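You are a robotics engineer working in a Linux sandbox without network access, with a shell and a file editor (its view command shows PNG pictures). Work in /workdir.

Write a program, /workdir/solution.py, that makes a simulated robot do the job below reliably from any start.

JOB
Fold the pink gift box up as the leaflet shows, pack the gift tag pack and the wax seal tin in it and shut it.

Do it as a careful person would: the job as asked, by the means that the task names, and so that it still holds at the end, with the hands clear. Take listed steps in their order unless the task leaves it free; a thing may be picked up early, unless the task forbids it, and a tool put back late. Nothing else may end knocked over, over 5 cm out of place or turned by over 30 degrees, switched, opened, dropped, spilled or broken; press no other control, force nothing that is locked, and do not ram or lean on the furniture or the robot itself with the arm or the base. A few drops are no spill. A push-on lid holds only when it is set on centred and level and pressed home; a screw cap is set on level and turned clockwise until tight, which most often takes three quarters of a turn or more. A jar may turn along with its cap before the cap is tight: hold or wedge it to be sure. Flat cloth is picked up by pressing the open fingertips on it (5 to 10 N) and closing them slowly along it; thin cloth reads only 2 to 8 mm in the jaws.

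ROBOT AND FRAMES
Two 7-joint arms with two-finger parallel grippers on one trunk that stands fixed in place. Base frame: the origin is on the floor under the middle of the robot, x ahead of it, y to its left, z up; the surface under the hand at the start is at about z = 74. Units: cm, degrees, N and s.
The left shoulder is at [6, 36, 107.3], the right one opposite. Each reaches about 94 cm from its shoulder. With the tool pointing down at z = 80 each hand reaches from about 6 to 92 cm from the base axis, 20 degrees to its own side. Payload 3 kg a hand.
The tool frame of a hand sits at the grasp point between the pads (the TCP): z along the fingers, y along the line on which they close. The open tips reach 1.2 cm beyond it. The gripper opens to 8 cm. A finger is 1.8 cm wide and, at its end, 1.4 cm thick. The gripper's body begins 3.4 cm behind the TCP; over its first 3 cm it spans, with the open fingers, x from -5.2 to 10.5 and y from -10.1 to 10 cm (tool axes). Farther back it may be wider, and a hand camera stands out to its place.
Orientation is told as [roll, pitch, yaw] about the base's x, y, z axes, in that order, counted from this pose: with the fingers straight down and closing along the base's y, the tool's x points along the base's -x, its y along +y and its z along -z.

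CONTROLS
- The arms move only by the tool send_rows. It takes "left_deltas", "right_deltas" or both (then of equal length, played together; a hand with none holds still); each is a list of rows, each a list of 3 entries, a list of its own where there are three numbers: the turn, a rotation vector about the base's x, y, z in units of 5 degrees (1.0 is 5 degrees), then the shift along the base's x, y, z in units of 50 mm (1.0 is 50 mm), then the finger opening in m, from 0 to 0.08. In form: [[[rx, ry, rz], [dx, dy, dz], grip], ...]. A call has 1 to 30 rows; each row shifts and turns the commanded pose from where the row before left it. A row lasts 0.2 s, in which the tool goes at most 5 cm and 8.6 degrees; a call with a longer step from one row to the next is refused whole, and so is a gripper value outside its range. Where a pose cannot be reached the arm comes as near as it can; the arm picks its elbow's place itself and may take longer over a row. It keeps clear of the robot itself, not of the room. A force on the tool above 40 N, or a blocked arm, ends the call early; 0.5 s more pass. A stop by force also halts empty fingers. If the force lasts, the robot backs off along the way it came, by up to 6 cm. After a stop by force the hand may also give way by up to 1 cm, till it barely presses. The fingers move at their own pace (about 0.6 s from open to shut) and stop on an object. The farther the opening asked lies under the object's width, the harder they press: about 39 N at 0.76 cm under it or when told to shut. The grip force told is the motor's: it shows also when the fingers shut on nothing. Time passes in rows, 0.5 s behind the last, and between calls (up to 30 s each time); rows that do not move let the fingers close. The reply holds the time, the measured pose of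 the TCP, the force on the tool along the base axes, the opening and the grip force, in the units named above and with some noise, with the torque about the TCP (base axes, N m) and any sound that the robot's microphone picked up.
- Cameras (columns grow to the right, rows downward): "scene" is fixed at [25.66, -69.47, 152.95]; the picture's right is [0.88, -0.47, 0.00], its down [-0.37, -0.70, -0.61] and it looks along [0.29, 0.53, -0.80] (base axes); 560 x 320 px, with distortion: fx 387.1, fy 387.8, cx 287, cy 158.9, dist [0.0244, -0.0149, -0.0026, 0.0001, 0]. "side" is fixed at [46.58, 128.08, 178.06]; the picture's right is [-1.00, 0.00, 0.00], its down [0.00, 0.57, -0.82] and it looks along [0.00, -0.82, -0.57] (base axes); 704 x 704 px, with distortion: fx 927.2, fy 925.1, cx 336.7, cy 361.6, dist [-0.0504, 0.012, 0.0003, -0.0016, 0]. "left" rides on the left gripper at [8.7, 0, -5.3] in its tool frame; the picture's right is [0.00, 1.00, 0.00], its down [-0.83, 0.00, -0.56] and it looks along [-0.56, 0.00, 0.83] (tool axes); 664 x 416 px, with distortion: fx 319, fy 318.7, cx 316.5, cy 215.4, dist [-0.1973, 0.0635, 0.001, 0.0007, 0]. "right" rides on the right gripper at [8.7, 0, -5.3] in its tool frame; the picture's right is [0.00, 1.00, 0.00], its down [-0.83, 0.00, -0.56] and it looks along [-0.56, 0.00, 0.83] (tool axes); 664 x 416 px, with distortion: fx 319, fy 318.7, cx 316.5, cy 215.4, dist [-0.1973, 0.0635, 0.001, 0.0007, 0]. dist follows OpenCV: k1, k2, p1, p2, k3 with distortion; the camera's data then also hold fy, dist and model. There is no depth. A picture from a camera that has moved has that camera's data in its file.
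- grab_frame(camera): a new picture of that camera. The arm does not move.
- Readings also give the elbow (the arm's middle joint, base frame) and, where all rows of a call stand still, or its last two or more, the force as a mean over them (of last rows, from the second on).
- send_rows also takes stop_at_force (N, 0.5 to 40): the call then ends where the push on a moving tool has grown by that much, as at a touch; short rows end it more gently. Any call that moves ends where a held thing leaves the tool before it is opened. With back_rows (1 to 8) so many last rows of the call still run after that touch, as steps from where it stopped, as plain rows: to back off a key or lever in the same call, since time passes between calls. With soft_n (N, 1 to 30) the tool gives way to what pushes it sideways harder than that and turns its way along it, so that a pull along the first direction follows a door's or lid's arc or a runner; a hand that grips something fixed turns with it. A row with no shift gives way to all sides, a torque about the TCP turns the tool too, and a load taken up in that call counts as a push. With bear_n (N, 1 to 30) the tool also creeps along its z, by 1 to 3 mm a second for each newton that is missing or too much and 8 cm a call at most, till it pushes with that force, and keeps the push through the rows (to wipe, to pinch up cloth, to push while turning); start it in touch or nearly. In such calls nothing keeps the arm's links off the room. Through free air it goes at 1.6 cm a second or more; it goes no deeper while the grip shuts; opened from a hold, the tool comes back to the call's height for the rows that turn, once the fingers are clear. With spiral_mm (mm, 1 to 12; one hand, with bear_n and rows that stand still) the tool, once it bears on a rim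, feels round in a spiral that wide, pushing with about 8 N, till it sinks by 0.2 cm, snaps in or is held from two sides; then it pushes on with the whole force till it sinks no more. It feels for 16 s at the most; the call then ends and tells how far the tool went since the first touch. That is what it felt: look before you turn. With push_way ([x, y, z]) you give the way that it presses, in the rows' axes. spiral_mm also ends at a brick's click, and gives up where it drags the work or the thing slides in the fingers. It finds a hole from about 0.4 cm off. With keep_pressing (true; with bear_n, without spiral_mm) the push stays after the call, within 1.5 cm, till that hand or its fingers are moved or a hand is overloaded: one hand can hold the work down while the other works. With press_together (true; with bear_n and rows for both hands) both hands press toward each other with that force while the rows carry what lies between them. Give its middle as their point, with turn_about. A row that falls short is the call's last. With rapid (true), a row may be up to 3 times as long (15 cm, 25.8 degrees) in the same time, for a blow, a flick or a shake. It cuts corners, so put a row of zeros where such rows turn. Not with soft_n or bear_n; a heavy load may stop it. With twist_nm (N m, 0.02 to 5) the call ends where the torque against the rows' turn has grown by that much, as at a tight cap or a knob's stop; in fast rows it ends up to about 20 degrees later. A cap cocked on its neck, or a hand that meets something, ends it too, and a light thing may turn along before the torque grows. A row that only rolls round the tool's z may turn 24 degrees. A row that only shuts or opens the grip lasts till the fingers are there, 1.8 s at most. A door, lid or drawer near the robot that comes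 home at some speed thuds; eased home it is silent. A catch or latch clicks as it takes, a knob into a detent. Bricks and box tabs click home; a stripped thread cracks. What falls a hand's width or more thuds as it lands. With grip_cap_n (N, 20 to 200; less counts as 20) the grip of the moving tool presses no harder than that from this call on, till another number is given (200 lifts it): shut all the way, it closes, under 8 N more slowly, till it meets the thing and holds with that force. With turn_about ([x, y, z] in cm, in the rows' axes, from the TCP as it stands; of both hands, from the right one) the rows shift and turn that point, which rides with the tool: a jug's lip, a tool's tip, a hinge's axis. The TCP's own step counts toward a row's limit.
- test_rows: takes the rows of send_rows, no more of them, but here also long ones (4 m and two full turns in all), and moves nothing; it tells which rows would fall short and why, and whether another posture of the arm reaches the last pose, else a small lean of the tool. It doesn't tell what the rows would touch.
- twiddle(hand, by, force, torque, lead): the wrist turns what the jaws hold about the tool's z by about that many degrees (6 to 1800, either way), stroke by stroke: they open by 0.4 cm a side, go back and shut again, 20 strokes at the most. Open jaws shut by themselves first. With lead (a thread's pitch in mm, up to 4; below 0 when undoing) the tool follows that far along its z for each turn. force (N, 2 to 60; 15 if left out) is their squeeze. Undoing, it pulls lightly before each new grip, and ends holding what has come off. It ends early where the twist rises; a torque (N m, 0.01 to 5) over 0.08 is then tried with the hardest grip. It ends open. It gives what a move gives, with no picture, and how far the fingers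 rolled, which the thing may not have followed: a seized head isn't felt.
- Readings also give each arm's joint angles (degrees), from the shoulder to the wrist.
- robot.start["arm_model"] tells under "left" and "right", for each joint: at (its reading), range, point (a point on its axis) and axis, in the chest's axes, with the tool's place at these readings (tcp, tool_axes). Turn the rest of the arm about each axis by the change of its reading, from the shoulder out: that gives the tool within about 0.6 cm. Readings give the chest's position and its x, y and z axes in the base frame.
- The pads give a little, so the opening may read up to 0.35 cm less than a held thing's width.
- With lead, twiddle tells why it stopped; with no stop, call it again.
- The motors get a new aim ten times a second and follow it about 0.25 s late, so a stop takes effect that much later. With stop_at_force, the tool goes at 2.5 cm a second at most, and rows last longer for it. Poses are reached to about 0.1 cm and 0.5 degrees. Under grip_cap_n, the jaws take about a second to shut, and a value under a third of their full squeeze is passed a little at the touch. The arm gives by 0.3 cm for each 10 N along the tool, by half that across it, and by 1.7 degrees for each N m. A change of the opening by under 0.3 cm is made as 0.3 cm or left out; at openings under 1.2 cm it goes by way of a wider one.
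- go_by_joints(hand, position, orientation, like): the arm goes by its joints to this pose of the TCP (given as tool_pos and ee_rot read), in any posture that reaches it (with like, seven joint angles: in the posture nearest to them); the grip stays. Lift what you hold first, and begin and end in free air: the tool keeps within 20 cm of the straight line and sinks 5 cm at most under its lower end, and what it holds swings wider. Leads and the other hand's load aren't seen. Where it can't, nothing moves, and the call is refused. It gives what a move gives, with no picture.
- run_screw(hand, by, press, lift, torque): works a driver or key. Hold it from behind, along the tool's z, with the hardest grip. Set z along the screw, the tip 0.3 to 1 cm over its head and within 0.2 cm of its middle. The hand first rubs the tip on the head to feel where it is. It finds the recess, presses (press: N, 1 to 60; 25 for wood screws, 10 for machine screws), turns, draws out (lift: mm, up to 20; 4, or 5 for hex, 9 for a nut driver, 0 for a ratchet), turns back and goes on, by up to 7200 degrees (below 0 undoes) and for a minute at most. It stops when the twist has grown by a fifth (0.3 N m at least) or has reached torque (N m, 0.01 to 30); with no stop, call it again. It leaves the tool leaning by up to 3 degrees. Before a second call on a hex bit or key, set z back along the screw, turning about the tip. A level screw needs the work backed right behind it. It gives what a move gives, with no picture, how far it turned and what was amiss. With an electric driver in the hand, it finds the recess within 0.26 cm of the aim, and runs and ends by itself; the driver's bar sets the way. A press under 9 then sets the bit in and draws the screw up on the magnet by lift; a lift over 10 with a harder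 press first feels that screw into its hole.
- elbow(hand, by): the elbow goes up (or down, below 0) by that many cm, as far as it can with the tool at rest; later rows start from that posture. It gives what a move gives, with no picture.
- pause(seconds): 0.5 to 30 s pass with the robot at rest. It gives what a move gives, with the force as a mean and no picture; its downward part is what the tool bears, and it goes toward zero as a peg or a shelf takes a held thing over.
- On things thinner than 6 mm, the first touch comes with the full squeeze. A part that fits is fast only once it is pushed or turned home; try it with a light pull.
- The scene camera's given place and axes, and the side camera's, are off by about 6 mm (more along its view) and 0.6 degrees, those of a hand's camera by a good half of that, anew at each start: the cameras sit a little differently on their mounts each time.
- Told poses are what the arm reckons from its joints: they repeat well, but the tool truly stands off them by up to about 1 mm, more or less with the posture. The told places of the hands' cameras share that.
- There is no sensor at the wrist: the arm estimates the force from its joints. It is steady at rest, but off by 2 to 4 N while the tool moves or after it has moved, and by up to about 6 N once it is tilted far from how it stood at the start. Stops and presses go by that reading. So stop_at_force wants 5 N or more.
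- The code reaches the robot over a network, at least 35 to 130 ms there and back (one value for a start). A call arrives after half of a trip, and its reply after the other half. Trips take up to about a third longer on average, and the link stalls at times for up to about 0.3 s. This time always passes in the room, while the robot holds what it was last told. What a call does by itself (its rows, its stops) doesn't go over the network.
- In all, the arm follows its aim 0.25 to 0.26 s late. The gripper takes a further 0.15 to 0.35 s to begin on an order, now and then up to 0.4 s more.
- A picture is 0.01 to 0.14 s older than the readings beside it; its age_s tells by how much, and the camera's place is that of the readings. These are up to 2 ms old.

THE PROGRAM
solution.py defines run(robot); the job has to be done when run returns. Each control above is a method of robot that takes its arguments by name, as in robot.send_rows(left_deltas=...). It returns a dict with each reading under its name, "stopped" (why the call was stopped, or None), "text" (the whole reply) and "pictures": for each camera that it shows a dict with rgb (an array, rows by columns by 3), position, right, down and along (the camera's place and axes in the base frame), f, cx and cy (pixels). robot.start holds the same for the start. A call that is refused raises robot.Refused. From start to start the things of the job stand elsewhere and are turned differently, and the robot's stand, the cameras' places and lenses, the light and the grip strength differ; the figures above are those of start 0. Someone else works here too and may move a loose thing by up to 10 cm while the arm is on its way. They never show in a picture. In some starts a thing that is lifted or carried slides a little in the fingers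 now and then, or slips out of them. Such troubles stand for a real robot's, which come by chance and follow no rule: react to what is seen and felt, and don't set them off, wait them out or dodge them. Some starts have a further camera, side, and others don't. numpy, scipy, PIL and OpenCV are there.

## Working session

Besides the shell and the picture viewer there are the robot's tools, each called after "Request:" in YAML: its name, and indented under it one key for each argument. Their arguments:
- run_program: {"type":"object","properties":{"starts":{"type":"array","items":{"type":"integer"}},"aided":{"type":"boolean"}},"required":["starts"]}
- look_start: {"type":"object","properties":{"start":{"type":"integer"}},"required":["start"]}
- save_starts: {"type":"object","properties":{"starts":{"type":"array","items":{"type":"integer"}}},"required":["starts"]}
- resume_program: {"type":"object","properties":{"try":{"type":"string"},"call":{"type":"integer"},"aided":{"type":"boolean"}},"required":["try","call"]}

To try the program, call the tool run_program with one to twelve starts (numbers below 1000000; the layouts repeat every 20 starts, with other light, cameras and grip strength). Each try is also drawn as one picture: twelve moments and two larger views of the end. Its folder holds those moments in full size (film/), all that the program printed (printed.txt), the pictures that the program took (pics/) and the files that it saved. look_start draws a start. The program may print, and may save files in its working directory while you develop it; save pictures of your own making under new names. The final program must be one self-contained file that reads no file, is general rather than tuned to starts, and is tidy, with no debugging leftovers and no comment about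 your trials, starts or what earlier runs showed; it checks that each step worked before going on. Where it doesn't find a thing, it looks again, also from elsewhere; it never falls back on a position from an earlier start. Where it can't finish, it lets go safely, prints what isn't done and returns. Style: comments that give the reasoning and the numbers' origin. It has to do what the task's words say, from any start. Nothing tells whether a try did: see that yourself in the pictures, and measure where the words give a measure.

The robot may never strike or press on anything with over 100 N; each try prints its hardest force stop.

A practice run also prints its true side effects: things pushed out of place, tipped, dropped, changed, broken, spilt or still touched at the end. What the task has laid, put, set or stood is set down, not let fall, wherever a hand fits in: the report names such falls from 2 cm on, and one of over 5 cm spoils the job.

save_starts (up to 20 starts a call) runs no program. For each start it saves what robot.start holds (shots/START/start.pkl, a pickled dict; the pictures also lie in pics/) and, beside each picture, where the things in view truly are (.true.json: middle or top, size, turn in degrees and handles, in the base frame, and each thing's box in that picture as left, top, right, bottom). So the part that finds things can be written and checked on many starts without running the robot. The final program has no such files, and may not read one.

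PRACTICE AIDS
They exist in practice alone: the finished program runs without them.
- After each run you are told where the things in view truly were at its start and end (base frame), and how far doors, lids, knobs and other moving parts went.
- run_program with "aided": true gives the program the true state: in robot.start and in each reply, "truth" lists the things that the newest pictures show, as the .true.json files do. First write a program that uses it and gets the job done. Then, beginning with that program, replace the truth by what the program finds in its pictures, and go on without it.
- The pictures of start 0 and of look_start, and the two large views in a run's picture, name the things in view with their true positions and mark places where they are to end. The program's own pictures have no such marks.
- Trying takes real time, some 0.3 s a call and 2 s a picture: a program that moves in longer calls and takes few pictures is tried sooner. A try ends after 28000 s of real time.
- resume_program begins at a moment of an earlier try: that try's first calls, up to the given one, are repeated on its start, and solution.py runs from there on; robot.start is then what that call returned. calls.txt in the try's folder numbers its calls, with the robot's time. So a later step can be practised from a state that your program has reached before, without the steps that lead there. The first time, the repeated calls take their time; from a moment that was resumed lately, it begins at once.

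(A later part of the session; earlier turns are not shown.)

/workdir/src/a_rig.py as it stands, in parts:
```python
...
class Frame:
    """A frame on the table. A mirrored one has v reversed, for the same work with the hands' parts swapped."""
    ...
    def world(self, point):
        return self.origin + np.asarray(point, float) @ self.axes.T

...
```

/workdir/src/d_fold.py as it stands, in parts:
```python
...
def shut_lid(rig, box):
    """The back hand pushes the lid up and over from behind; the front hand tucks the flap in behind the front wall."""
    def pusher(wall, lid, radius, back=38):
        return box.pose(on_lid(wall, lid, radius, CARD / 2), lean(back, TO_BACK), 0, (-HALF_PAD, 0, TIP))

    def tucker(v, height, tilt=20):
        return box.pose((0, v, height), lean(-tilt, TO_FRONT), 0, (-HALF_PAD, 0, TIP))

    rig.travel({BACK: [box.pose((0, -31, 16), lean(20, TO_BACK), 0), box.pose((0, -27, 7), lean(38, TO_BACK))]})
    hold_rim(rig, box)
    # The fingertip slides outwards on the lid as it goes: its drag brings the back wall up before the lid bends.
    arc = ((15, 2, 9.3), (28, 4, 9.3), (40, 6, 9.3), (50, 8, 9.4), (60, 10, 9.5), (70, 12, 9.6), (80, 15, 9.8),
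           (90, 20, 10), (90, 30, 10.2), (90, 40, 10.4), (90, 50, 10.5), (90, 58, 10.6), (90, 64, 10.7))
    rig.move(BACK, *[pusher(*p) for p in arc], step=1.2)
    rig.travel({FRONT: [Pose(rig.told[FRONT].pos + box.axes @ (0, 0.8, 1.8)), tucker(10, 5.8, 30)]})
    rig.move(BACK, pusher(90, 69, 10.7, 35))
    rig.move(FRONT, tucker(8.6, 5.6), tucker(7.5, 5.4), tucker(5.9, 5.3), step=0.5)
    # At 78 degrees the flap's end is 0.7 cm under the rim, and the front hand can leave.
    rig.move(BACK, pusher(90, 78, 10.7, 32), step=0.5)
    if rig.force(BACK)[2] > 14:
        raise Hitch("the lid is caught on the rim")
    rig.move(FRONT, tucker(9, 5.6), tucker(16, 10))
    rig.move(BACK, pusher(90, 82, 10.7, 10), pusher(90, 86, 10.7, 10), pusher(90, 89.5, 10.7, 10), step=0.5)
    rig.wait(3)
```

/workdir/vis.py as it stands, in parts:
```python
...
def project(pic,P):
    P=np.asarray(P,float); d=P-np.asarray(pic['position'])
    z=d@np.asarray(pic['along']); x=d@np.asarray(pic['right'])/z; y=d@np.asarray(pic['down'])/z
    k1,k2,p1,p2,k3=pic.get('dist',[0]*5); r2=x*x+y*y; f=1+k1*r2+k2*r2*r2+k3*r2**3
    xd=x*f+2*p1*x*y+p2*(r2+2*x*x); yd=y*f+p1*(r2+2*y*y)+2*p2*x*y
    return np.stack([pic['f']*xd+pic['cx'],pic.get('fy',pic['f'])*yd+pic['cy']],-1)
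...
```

Request:
resume_program:
  try: "059_start0"
  call: 280
  aided: true

```text
start 0: the program ran to its end; ended at 606 s after 97 calls; force stops 0; side effects: none; picture: runs/062_start0/film.png
truly, at the start (base frame, cm): pink gift box middle [47.1, -14.0, 74.1], turned 153.0 degrees; gift tag pack middle [41.9, 14.2, 74.8], turned -21.0 degrees; pink gift box inside top [47.0, -14.2, 74.3], turned 153.0 degrees; wax seal tin middle [53.1, 13.0, 74.8], turned -76.0 degrees; pink gift box left back ear middle [51.9, -27.4, 74.1], turned to 0.0 degrees (shut 90.0, open 0.0); pink gift box left side middle [56.3, -18.7, 74.1], turned to 0.0 degrees (shut 90.0, open 0.0); pink gift box left lid wing middle [46.7, -35.6, 74.1], turned to 0.0 degrees (shut 90.0, open 0.0); pink gift box back wall middle [42.7, -22.8, 74.1], turned to -0.0 degrees (shut 90.0, open 0.0); pink gift box left front ear middle [60.8, -9.7, 74.1], turned to -0.0 degrees (shut 90.0, open 0.0); pink gift box lid middle [38.5, -31.1, 74.1], turned to 0.0 degrees (shut 90.0, open 0.0); pink gift box front wall middle [51.6, -5.3, 74.1], turned to -0.0 degrees (shut 90.0, open 0.0); roller handle middle [69.0, -46.1, 76.5], turned -90.0 degrees; pink gift box wall top middle [52.7, -3.0, 74.1], turned to -0.0 degrees (shut 90.0, open 0.0); iron type holder middle [69.0, 4.0, 75.0], turned -90.0 degrees; pink gift box right back ear middle [33.5, -18.1, 74.1], turned to 0.0 degrees (shut 90.0, open 0.0); pink gift box inner wall middle [53.8, -0.9, 74.1], turned to 0.0 degrees (shut 90.0, open 0.0)
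truly, at the end (base frame, cm): pink gift box middle [43.2, 19.1, 74.1], turned -180.0 degrees; gift tag pack middle [43.2, 15.7, 75.1], turned 90.0 degrees; pink gift box inside top [43.2, 18.9, 74.3], turned -180.0 degrees; wax seal tin middle [43.3, 22.1, 75.1], turned -121.0 degrees; pink gift box lid middle [43.2, 18.4, 78.2], turned to 94.5 degrees (shut 90.0, open 0.0); pink gift box wall top middle [43.2, 26.4, 78.5], turned to 78.8 degrees (shut 90.0, open 0.0); pink gift box lid flap middle [43.2, 25.6, 76.3], turned to 85.1 degrees (shut 90.0, open 0.0); pink gift box inner wall middle [43.2, 26.0, 76.5], turned to 100.1 degrees (shut 90.0, open 0.0); pink gift box front wall middle [43.2, 26.7, 76.3], turned to 89.4 degrees (shut 90.0, open 0.0); pink gift box right lid wing middle [35.6, 18.5, 76.6], turned to 92.6 degrees (shut 90.0, open 0.0); pink gift box left lid wing middle [50.8, 18.6, 76.6], turned to 93.0 degrees (shut 90.0, open 0.0); pink gift box right side middle [35.0, 19.0, 76.3], turned to 89.5 degrees (shut 90.0, open 0.0); pink gift box left side middle [51.4, 19.1, 76.3], turned to 89.5 degrees (shut 90.0, open 0.0); pink gift box back wall middle [43.2, 11.3, 76.3], turned to 87.2 degrees (shut 90.0, open 0.0); pink gift box right back ear middle [37.5, 11.7, 76.3], turned to 89.3 degrees (shut 90.0, open 0.0); pink gift box left back ear middle [48.9, 11.7, 76.3], turned to 89.3 degrees (shut 90.0, open 0.0)
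truly, parts that move: pink gift box left back ear turns from 90 (shut) to 0 (open) degrees: 0 at the start, 0 to 90.1 on the way, 89.3 at the end; pink gift box left side turns from 90 (shut) to 0 (open) degrees: 0 at the start, 0 to 89.6 on the way, 89.5 at the end; pink gift box left lid wing turns from 90 (shut) to 0 (open) degrees: 0 at the start, 0 to 93.2 on the way, 93 at the end; pink gift box back wall turns from 90 (shut) to 0 (open) degrees: -0 at the start, -0.2 to 90.6 on the way, 87.2 at the end; pink gift box left front ear turns from 90 (shut) to 0 (open) degrees: -0 at the start, -0 to -0 on the way, -0 at the end; pink gift box lid turns from 90 (shut) to 0 (open) degrees: 0 at the start, 0 to 94.5 on the way, 94.5 at the end; pink gift box front wall turns from 90 (shut) to 0 (open) degrees: -0 at the start, -0 to 90.5 on the way, 89.4 at the end; pink gift box wall top turns from 90 (shut) to 0 (open) degrees: -0 at the start, -0 to 79.5 on the way, 78.8 at the end
[285|455] 43.2 19.0 -0.3 
== 10 lid_flaps 285
[303|488] 43.1 19.0 0.0 w+=93 w-=93 FL=69
== 11 back_wall 303
[319|516] 43.2 18.8 0.0 BW=37 LID=3
== 12 pack_both 319
[331|534] 43.2 18.8 0.0 
[343|550] 43.2 18.8 0.0 
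== 13 shut 343
   (345) 43.2 18.8 0.0 s+=90 s-=89 be+=88 be-=92 w+=93 w-=93 FL=70 FW=89 WT=79 IW=100 BW=37 LID=3
   (347) 43.2 18.8 0.0 
   (349) 43.2 18.8 0.0 
   (351) 43.2 18.8 0.0 
   (353) 43.2 18.8 0.0 be+=90 BW=91 LID=34
   (355) 43.2 18.8 0.0 LID=65
   (357) 43.1 18.9 0.0 
   (359) 43.1 18.9 0.0 
   (361) 43.1 19.0 0.0 LID=71
   (363) 43.1 19.1 0.0 FL=111
   (365) 43.2 19.0 0.0 FL=120 LID=79
   (367) 43.1 19.1 0.3 FL=93 LID=83
   (369) 43.2 19.1 0.0 be-=89 FL=85 LID=94
   (371) 43.2 19.1 0.0 
   (373) 43.2 19.1 0.0 
   (375) 43.2 19.1 0.0 
   (377) 43.2 19.1 0.0
```

```bash
cd /workdir && sed -i 's/tucker(7.5, 5.4), tucker(5.9, 5.3)/tucker(7.5, 5.4), tucker(6.2, 5.3)/; s/pusher(90, 89.5, 10.7, 10)/pusher(90, 89, 10.7, 10)/' src/d_fold.py; ls runs/05[3-8]*/v*.pkl | tr '\n' ' '; cat runs/054*/printed.txt | head -40; python - <<'E'
import pickle,cv2,numpy as np,glob
fs=sorted(glob.glob('runs/054*/v*.pkl'))
ims=[]
for f in fs:
    p,c,T=pickle.load(open(f,'rb')); i=cv2.resize(p['rgb'][:,:,::-1],(332,208),interpolation=cv2.INTER_AREA); cv2.putText(i,f[-8:-4]+c,(4,14),0,.5,(255,0,0),1); ims.append(i)
while len(ims)%5: ims.append(ims[0]*0)
cv2.imwrite('tmp/m.png',np.vstack([np.hstack(ims[k:k+5]) for k in range(0,len(ims),5)]))
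E
```

```text
runs/054_start0/v003.pkl runs/054_start0/v004.pkl runs/054_start0/v011.pkl runs/054_start0/v019.pkl runs/054_start0/v022.pkl runs/054_start0/v030.pkl runs/054_start0/v033.pkl runs/054_start0/v034.pkl runs/054_start0/v052.pkl runs/054_start0/v053.pkl runs/054_start0/v066.pkl runs/054_start0/v067.pkl runs/054_start0/v070.pkl runs/054_start0/v073.pkl runs/054_start0/v075.pkl runs/054_start0/v077.pkl runs/054_start0/v094.pkl runs/054_start0/v120.pkl runs/054_start0/v135.pkl runs/054_start0/v146.pkl runs/054_start0/v156.pkl runs/054_start0/v181.pkl runs/054_start0/v193.pkl runs/054_start0/v204.pkl runs/055_start0/v181.pkl runs/055_start0/v182.pkl runs/055_start0/v218.pkl runs/055_start0/v228.pkl runs/055_start0/v238.pkl runs/056_start0/v181.pkl runs/056_start0/v182.pkl runs/056_start0/v191.pkl runs/056_start0/v198.pkl runs/056_start0/v208.pkl runs/056_start0/v215.pkl runs/056_start0/v224.pkl runs/056_start0/v231.pkl runs/057_start0/v181.pkl runs/057_start0/v182.pkl runs/057_start0/v189.pkl runs/057_start0/v191.pkl runs/057_start0/v202.pkl runs/057_start0/v209.pkl runs/057_start0/v211.pkl runs/057_start0/v230.pkl runs/057_start0/v237.pkl runs/057_start0/v239.pkl runs/057_start0/v250.pkl runs/058_start0/v181.pkl runs/058_start0/v182.pkl runs/058_start0/v204.pkl runs/058_start0/v236.pkl runs/058_start0/v261.pkl runs/058_start0/v279.pkl runs/058_start0/v287.pkl runs/058_start0/v295.pkl runs/058_start0/v325.pkl runs/058_start0/v355.pkl == 0 get_ready 0
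[4|2] 47.1 -14.0 -26.9 
[34|45] 47.1 -14.0 -26.9 
== 1 first_side 34
[53|81] 47.2 -14.1 -27.2 s-=85
== 2 turn_to_work 53
[67|103] 42.0 3.0 0.0 
[70|107] 42.0 3.0 0.0 
[77|117] 42.0 3.0 0.0 
== 3 second_side 77
[94|150] 42.0 3.0 -0.3 s+=84
== 4 front_ears 94
[120|194] 42.0 3.0 -0.1 fe+=88 fe-=90
== 5 front_wall 120
folding the front wall up: stopped in row 2 (left hand): the force on the tool passed its limit at 40 N (the readings are from after the stop); the commanded pose is now the measured one
[135|218] 42.1 2.2 -0.1 FW=7 WT=7 IW=6
[146|236] 42.1 2.2 -0.1 FW=47 WT=9 IW=8
[156|254] 42.1 2.2 -0.1 FW=16 WT=10 IW=53
[181|291] 41.0 3.9 -6.2 FW=52 WT=32 IW=71
locking the inner wall: stopped in row 2 (left hand): the force on the tool passed its limit at 43 N (the readings are from after the stop); the commanded pose is now the measured one
[193|310] 41.0 3.4 -6.9 FW=52 WT=48 IW=44
locking the inner wall: stopped in row 2 (left hand): the force on the tool passed its limit at 51 N (the readings are from after the stop); the commanded pose is now the measured one
[204|329] 41.0 2.9 -6.9 FW=52 WT=48 IW=47
GAVE UP locking the inner wall
```

View /workdir/tmp/m.png

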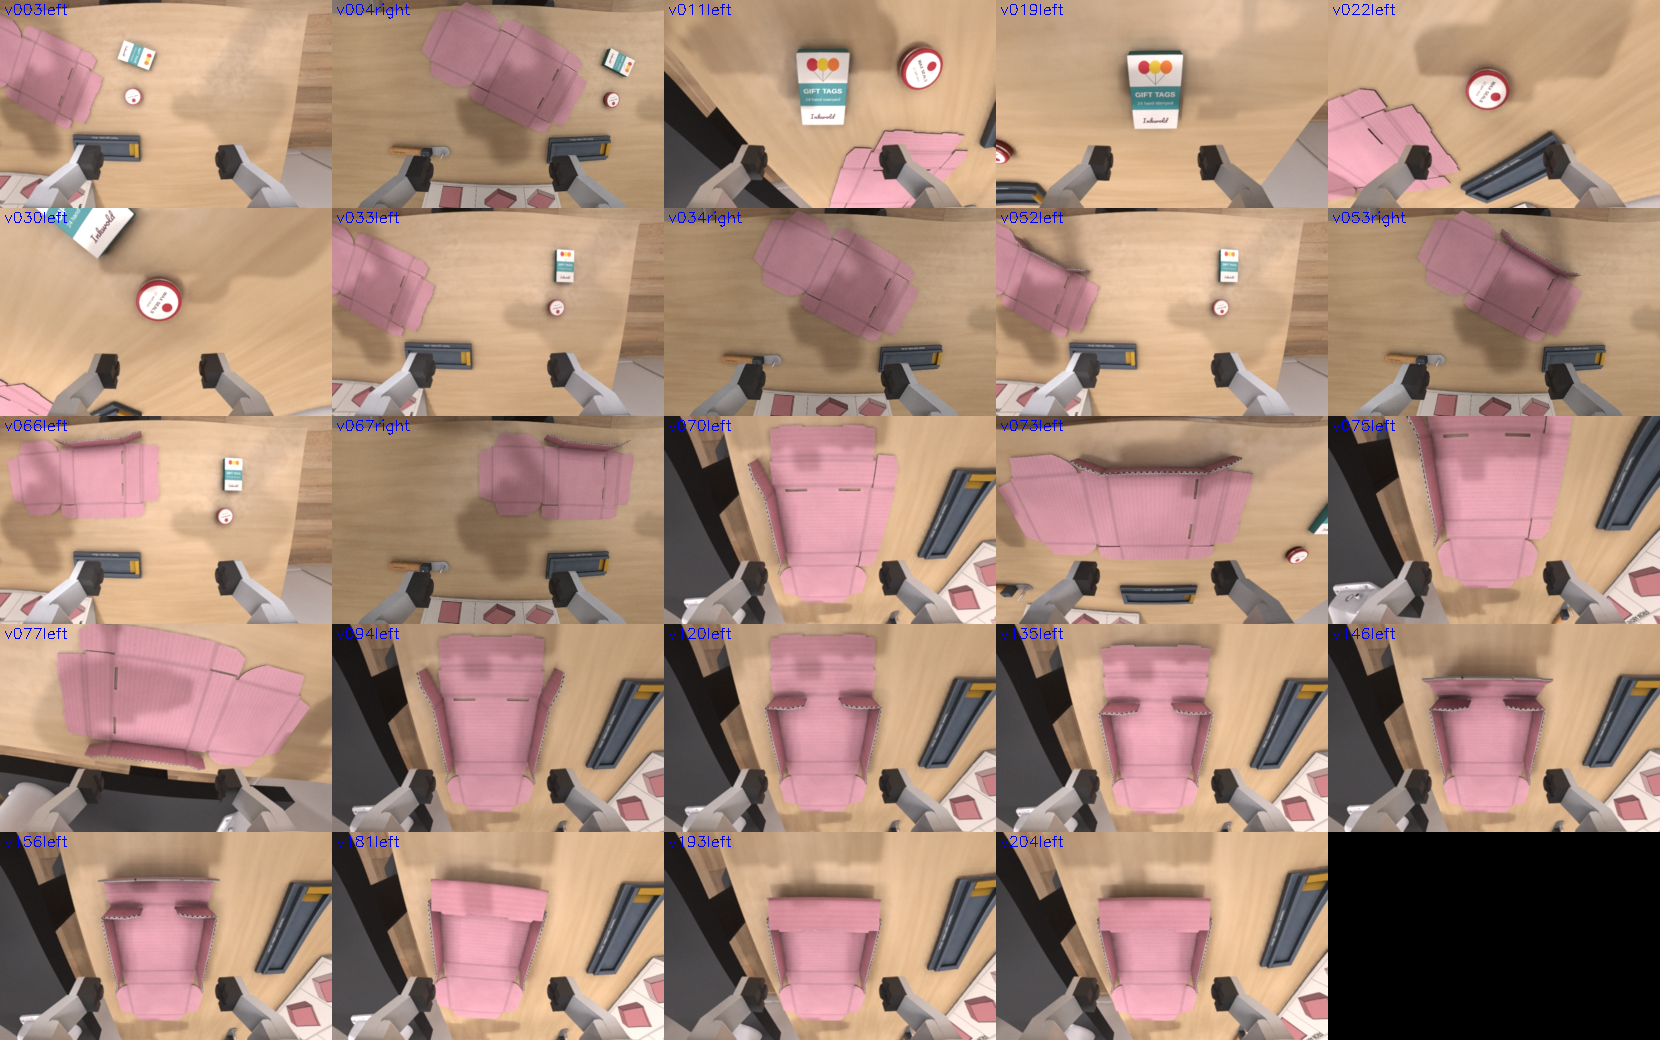

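```bash
cd /workdir && ls shots/0 shots/0/pics; python - <<'E'
import pickle,cv2,numpy as np,json
exec(open('src/a_rig.py').read()); exec(open('src/b_model.py').read())
from vis import project
np.set_printoptions(precision=2,suppress=True)
ims=[]
for s in range(20):
    st=pickle.load(open(f'shots/{s}/start.pkl','rb'))
    T={}
    import glob
    for f in glob.glob(f'shots/{s}/pics/*.true.json'):
        j=json.load(open(f)); j=j if isinstance(j,list) else j.get('things',j)
        T.update({t['name']:t for t in j})
    b=T['pink gift box']; F=Frame(*b['centre'][:2],b['yaw']-180)
    out=f'{s:2d} '
    for c in ('left','right'):
        p=st['pictures'][c]; rgb=p['rgb'].astype(float)+2
        a=np.log(rgb[...,0]/rgb[...,1]); bb=np.log(rgb[...,2]/rgb[...,1])
        g=np.array([(u,v,0.3) for u in np.arange(-7,7,.5) for v in np.arange(-25,16,.5)]); uv=project(p,F.world(g)).round().astype(int)
        ok=(uv[:,0]>0)&(uv[:,0]<664)&(uv[:,1]>0)&(uv[:,1]<290)&((F.world(g)-p['position'])@p['along']>8); uv=uv[ok]
        low=bb<np.percentile(bb,40); w=np.array([np.median(a[low]),np.median(bb[low])])
        out+=f'| {c[0]} wood {np.median(rgb[low],0).astype(int)} {w} '
        if len(uv)>50:
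            q=np.stack([a[uv[:,1],uv[:,0]],bb[uv[:,1],uv[:,0]]],1)-w; out+=f'pink {np.percentile(q[:,0],[10,50,90])} {np.percentile(q[:,1],[10,50,90])}'
        ims.append(cv2.resize(p['rgb'][:,:,::-1],(249,156),interpolation=cv2.INTER_AREA))
    print(out)
cv2.imwrite('tmp/m.png',np.vstack([np.hstack(ims[k:k+8]) for k in range(0,40,8)]))
E
```

```text
shots/0:
pics
start.pkl

shots/0/pics:
000_left.json
000_left.png
000_left.true.json
000_right.json
000_right.png
000_right.true.json
000_scene.json
000_scene.png
000_scene.true.json
000_side.json
000_side.png
000_side.true.json
 0 | l wood [201 165 129] [ 0.19 -0.25] pink [0.13 0.14 0.15] [0.32 0.32 0.33]| r wood [161 134 102] [ 0.19 -0.27] pink [0.13 0.15 0.19] [0.32 0.33 0.35]
 1 | l wood [164 135 104] [ 0.19 -0.25] pink [0.14 0.15 0.18] [0.32 0.33 0.33]| r wood [136 110  84] [ 0.21 -0.27] pink [0.14 0.17 0.22] [0.32 0.35 0.37]
 2 | l wood [178 151 120] [ 0.17 -0.23] pink [0.14 0.15 0.18] [0.31 0.31 0.32]| r wood [151 131 104] [ 0.14 -0.23] pink [0.14 0.17 0.18] [0.31 0.33 0.33]
 3 | l wood [166 134 104] [ 0.21 -0.26] pink [0.15 0.16 0.19] [0.31 0.33 0.34]| r wood [152 117  87] [ 0.26 -0.29] pink [0.14 0.17 0.19] [0.31 0.33 0.35]
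 4 | l wood [226 183 141] [ 0.21 -0.25] pink [0.13 0.14 0.15] [0.3  0.31 0.31]| r wood [184 161 130] [ 0.13 -0.22] pink [0.13 0.15 0.19] [0.3  0.32 0.33]
 5 | l wood [171 138 103] [ 0.21 -0.3 ] pink [0.13 0.14 0.19] [0.32 0.32 0.33]| r wood [191 149 105] [ 0.25 -0.34] pink [0.13 0.16 0.21] [0.31 0.33 0.35]
 6 | l wood [226 196 156] [ 0.14 -0.23] pink [0.07 0.15 0.18] [0.28 0.29 0.3 ]| r wood [226 163 116] [ 0.33 -0.34] pink [0.13 0.17 0.19] [0.3  0.31 0.31]
 7 | l wood [208 172 133] [ 0.19 -0.25] pink [0.12 0.14 0.19] [0.29 0.3  0.31]| r wood [204 174 136] [ 0.16 -0.24] pink [0.12 0.13 0.18] [0.3  0.31 0.31]
 8 | l wood [155 130 100] [ 0.18 -0.25] pink [0.15 0.16 0.17] [0.32 0.32 0.33]| r wood [158 128  95] [ 0.21 -0.3 ] pink [0.15 0.19 0.21] [0.3  0.33 0.34]
 9 | l wood [149 121  91] [ 0.2  -0.29] pink [0.16 0.19 0.2 ] [0.3  0.31 0.32]| r wood [168 138 103] [ 0.19 -0.29] pink [0.15 0.17 0.2 ] [0.31 0.33 0.34]
10 | l wood [162 126  91] [ 0.25 -0.32] | r wood [181 146 109] [ 0.22 -0.29] pink [0.13 0.16 0.19] [0.32 0.33 0.35]
11 | l wood [193 151 112] [ 0.24 -0.29] pink [0.14 0.15 0.19] [0.31 0.32 0.33]| r wood [171 138 103] [ 0.22 -0.29] pink [0.14 0.17 0.21] [0.32 0.33 0.35]
12 | l wood [165 133  99] [ 0.21 -0.29] | r wood [182 146 109] [ 0.22 -0.29] pink [0.13 0.16 0.2 ] [0.31 0.32 0.34]
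13 | l wood [152 123  96] [ 0.21 -0.25] pink [0.13 0.15 0.17] [0.31 0.33 0.34]| r wood [149 122  97] [ 0.2  -0.23] pink [0.14 0.15 0.17] [0.33 0.34 0.35]
14 | l wood [178 151 118] [ 0.16 -0.24] pink [0.14 0.15 0.16] [0.31 0.31 0.32]| r wood [215 172 129] [ 0.23 -0.28] pink [0.14 0.17 0.2 ] [0.31 0.32 0.33]
15 | l wood [198 158 127] [ 0.22 -0.21] pink [0.13 0.14 0.18] [0.29 0.3  0.31]| r wood [207 171 135] [ 0.2  -0.23] pink [0.14 0.16 0.19] [0.3  0.31 0.32]
16 | l wood [170 128  97] [ 0.29 -0.28] pink [0.13 0.14 0.16] [0.31 0.32 0.33]| r wood [178 148 116] [ 0.18 -0.23] pink [0.13 0.16 0.2 ] [0.3  0.33 0.34]
17 | l wood [84 69 54] [ 0.19 -0.24] pink [0.14 0.18 0.24] [0.32 0.35 0.39]| r wood [151 127 102] [ 0.17 -0.22] pink [0.14 0.18 0.2 ] [0.32 0.34 0.35]
18 | l wood [188 158 121] [ 0.17 -0.27] pink [0.13 0.14 0.14] [0.32 0.33 0.34]| r wood [158 130  99] [ 0.19 -0.28] pink [0.13 0.15 0.19] [0.33 0.34 0.35]
19 | l wood [196 155 115] [ 0.23 -0.29] pink [0.13 0.15 0.19] [0.3  0.32 0.33]| r wood [181 148 111] [ 0.2  -0.28] pink [0.14 0.17 0.21] [0.3  0.32 0.34]
```

View /workdir/tmp/m.png

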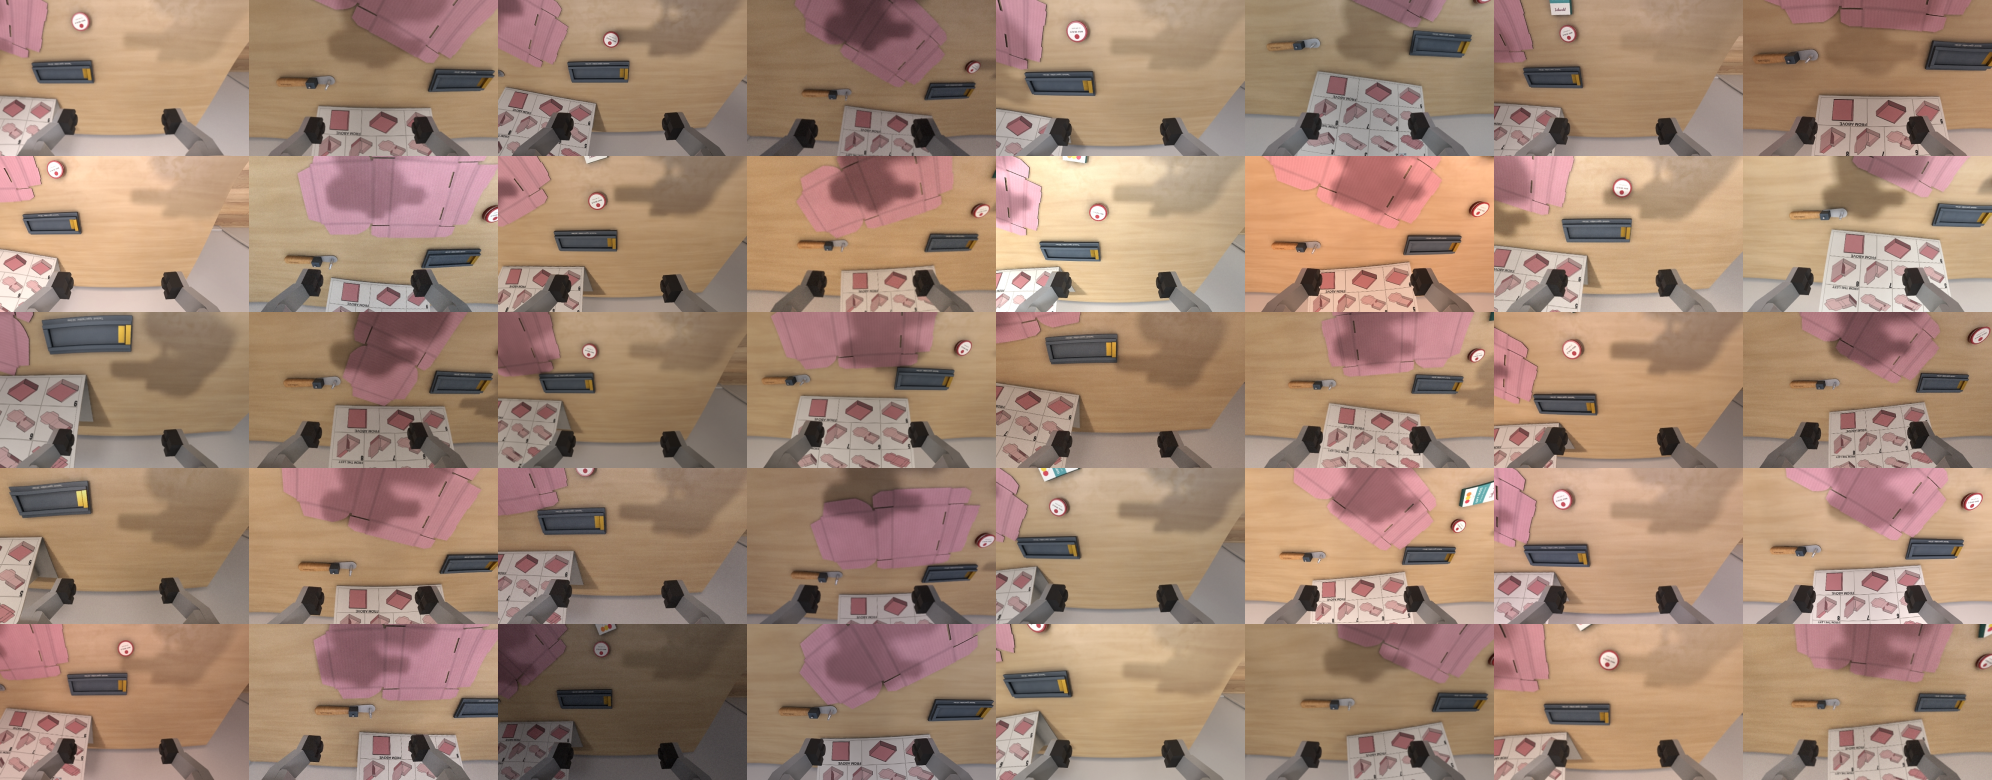

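```bash
cd /workdir && python - <<'E'
import pickle,cv2,numpy as np
rows=[]
for f,crop in (('054_start0/v011',(230,60,590,290)),('054_start0/v146',(170,80,530,310)),('062_start0/v343',(140,110,500,340))):
    p,c,T=pickle.load(open(f'runs/{f}.pkl','rb')); rgb=cv2.GaussianBlur(p['rgb'].astype(np.float32),(0,0),0.7)+4
    a=np.log(rgb[...,0]/rgb[...,1]); b=np.log(rgb[...,2]/rgb[...,1]); low=b<np.percentile(b,30); a-=np.median(a[low]); b-=np.median(b[low])
    cm=lambda x,lo,hi: cv2.applyColorMap(np.clip((x-lo)/(hi-lo)*255,0,255).astype(np.uint8),cv2.COLORMAP_JET)
    r=[p['rgb'][:,:,::-1],cm(a+b,-.25,.75),cm(a,-1,1)]
    rows.append(np.hstack([cv2.resize(i[crop[1]:crop[3],crop[0]:crop[2]],None,fx=1.6,fy=1.6) for i in r]))
cv2.imwrite('tmp/m.png',np.vstack(rows))
print({k:(v if k!='rgb' else v.shape) for k,v in p.items()})
E
```

```text
{'position': array([43.12, 36.46, 98.77]), 'right': array([ 1.    , -0.0033, -0.0028]), 'down': array([-0.0012, -0.828 ,  0.5607]), 'along': array([-0.0043, -0.5607, -0.828 ]), 'f': 319.0, 'cx': 316.5, 'cy': 215.4, 'fy': 318.7, 'dist': array([-0.1973,  0.0635,  0.001 ,  0.0007,  0.    ]), 'model': 'radial', 'age_s': 0.04, 'rgb': (416, 664, 3)}
```

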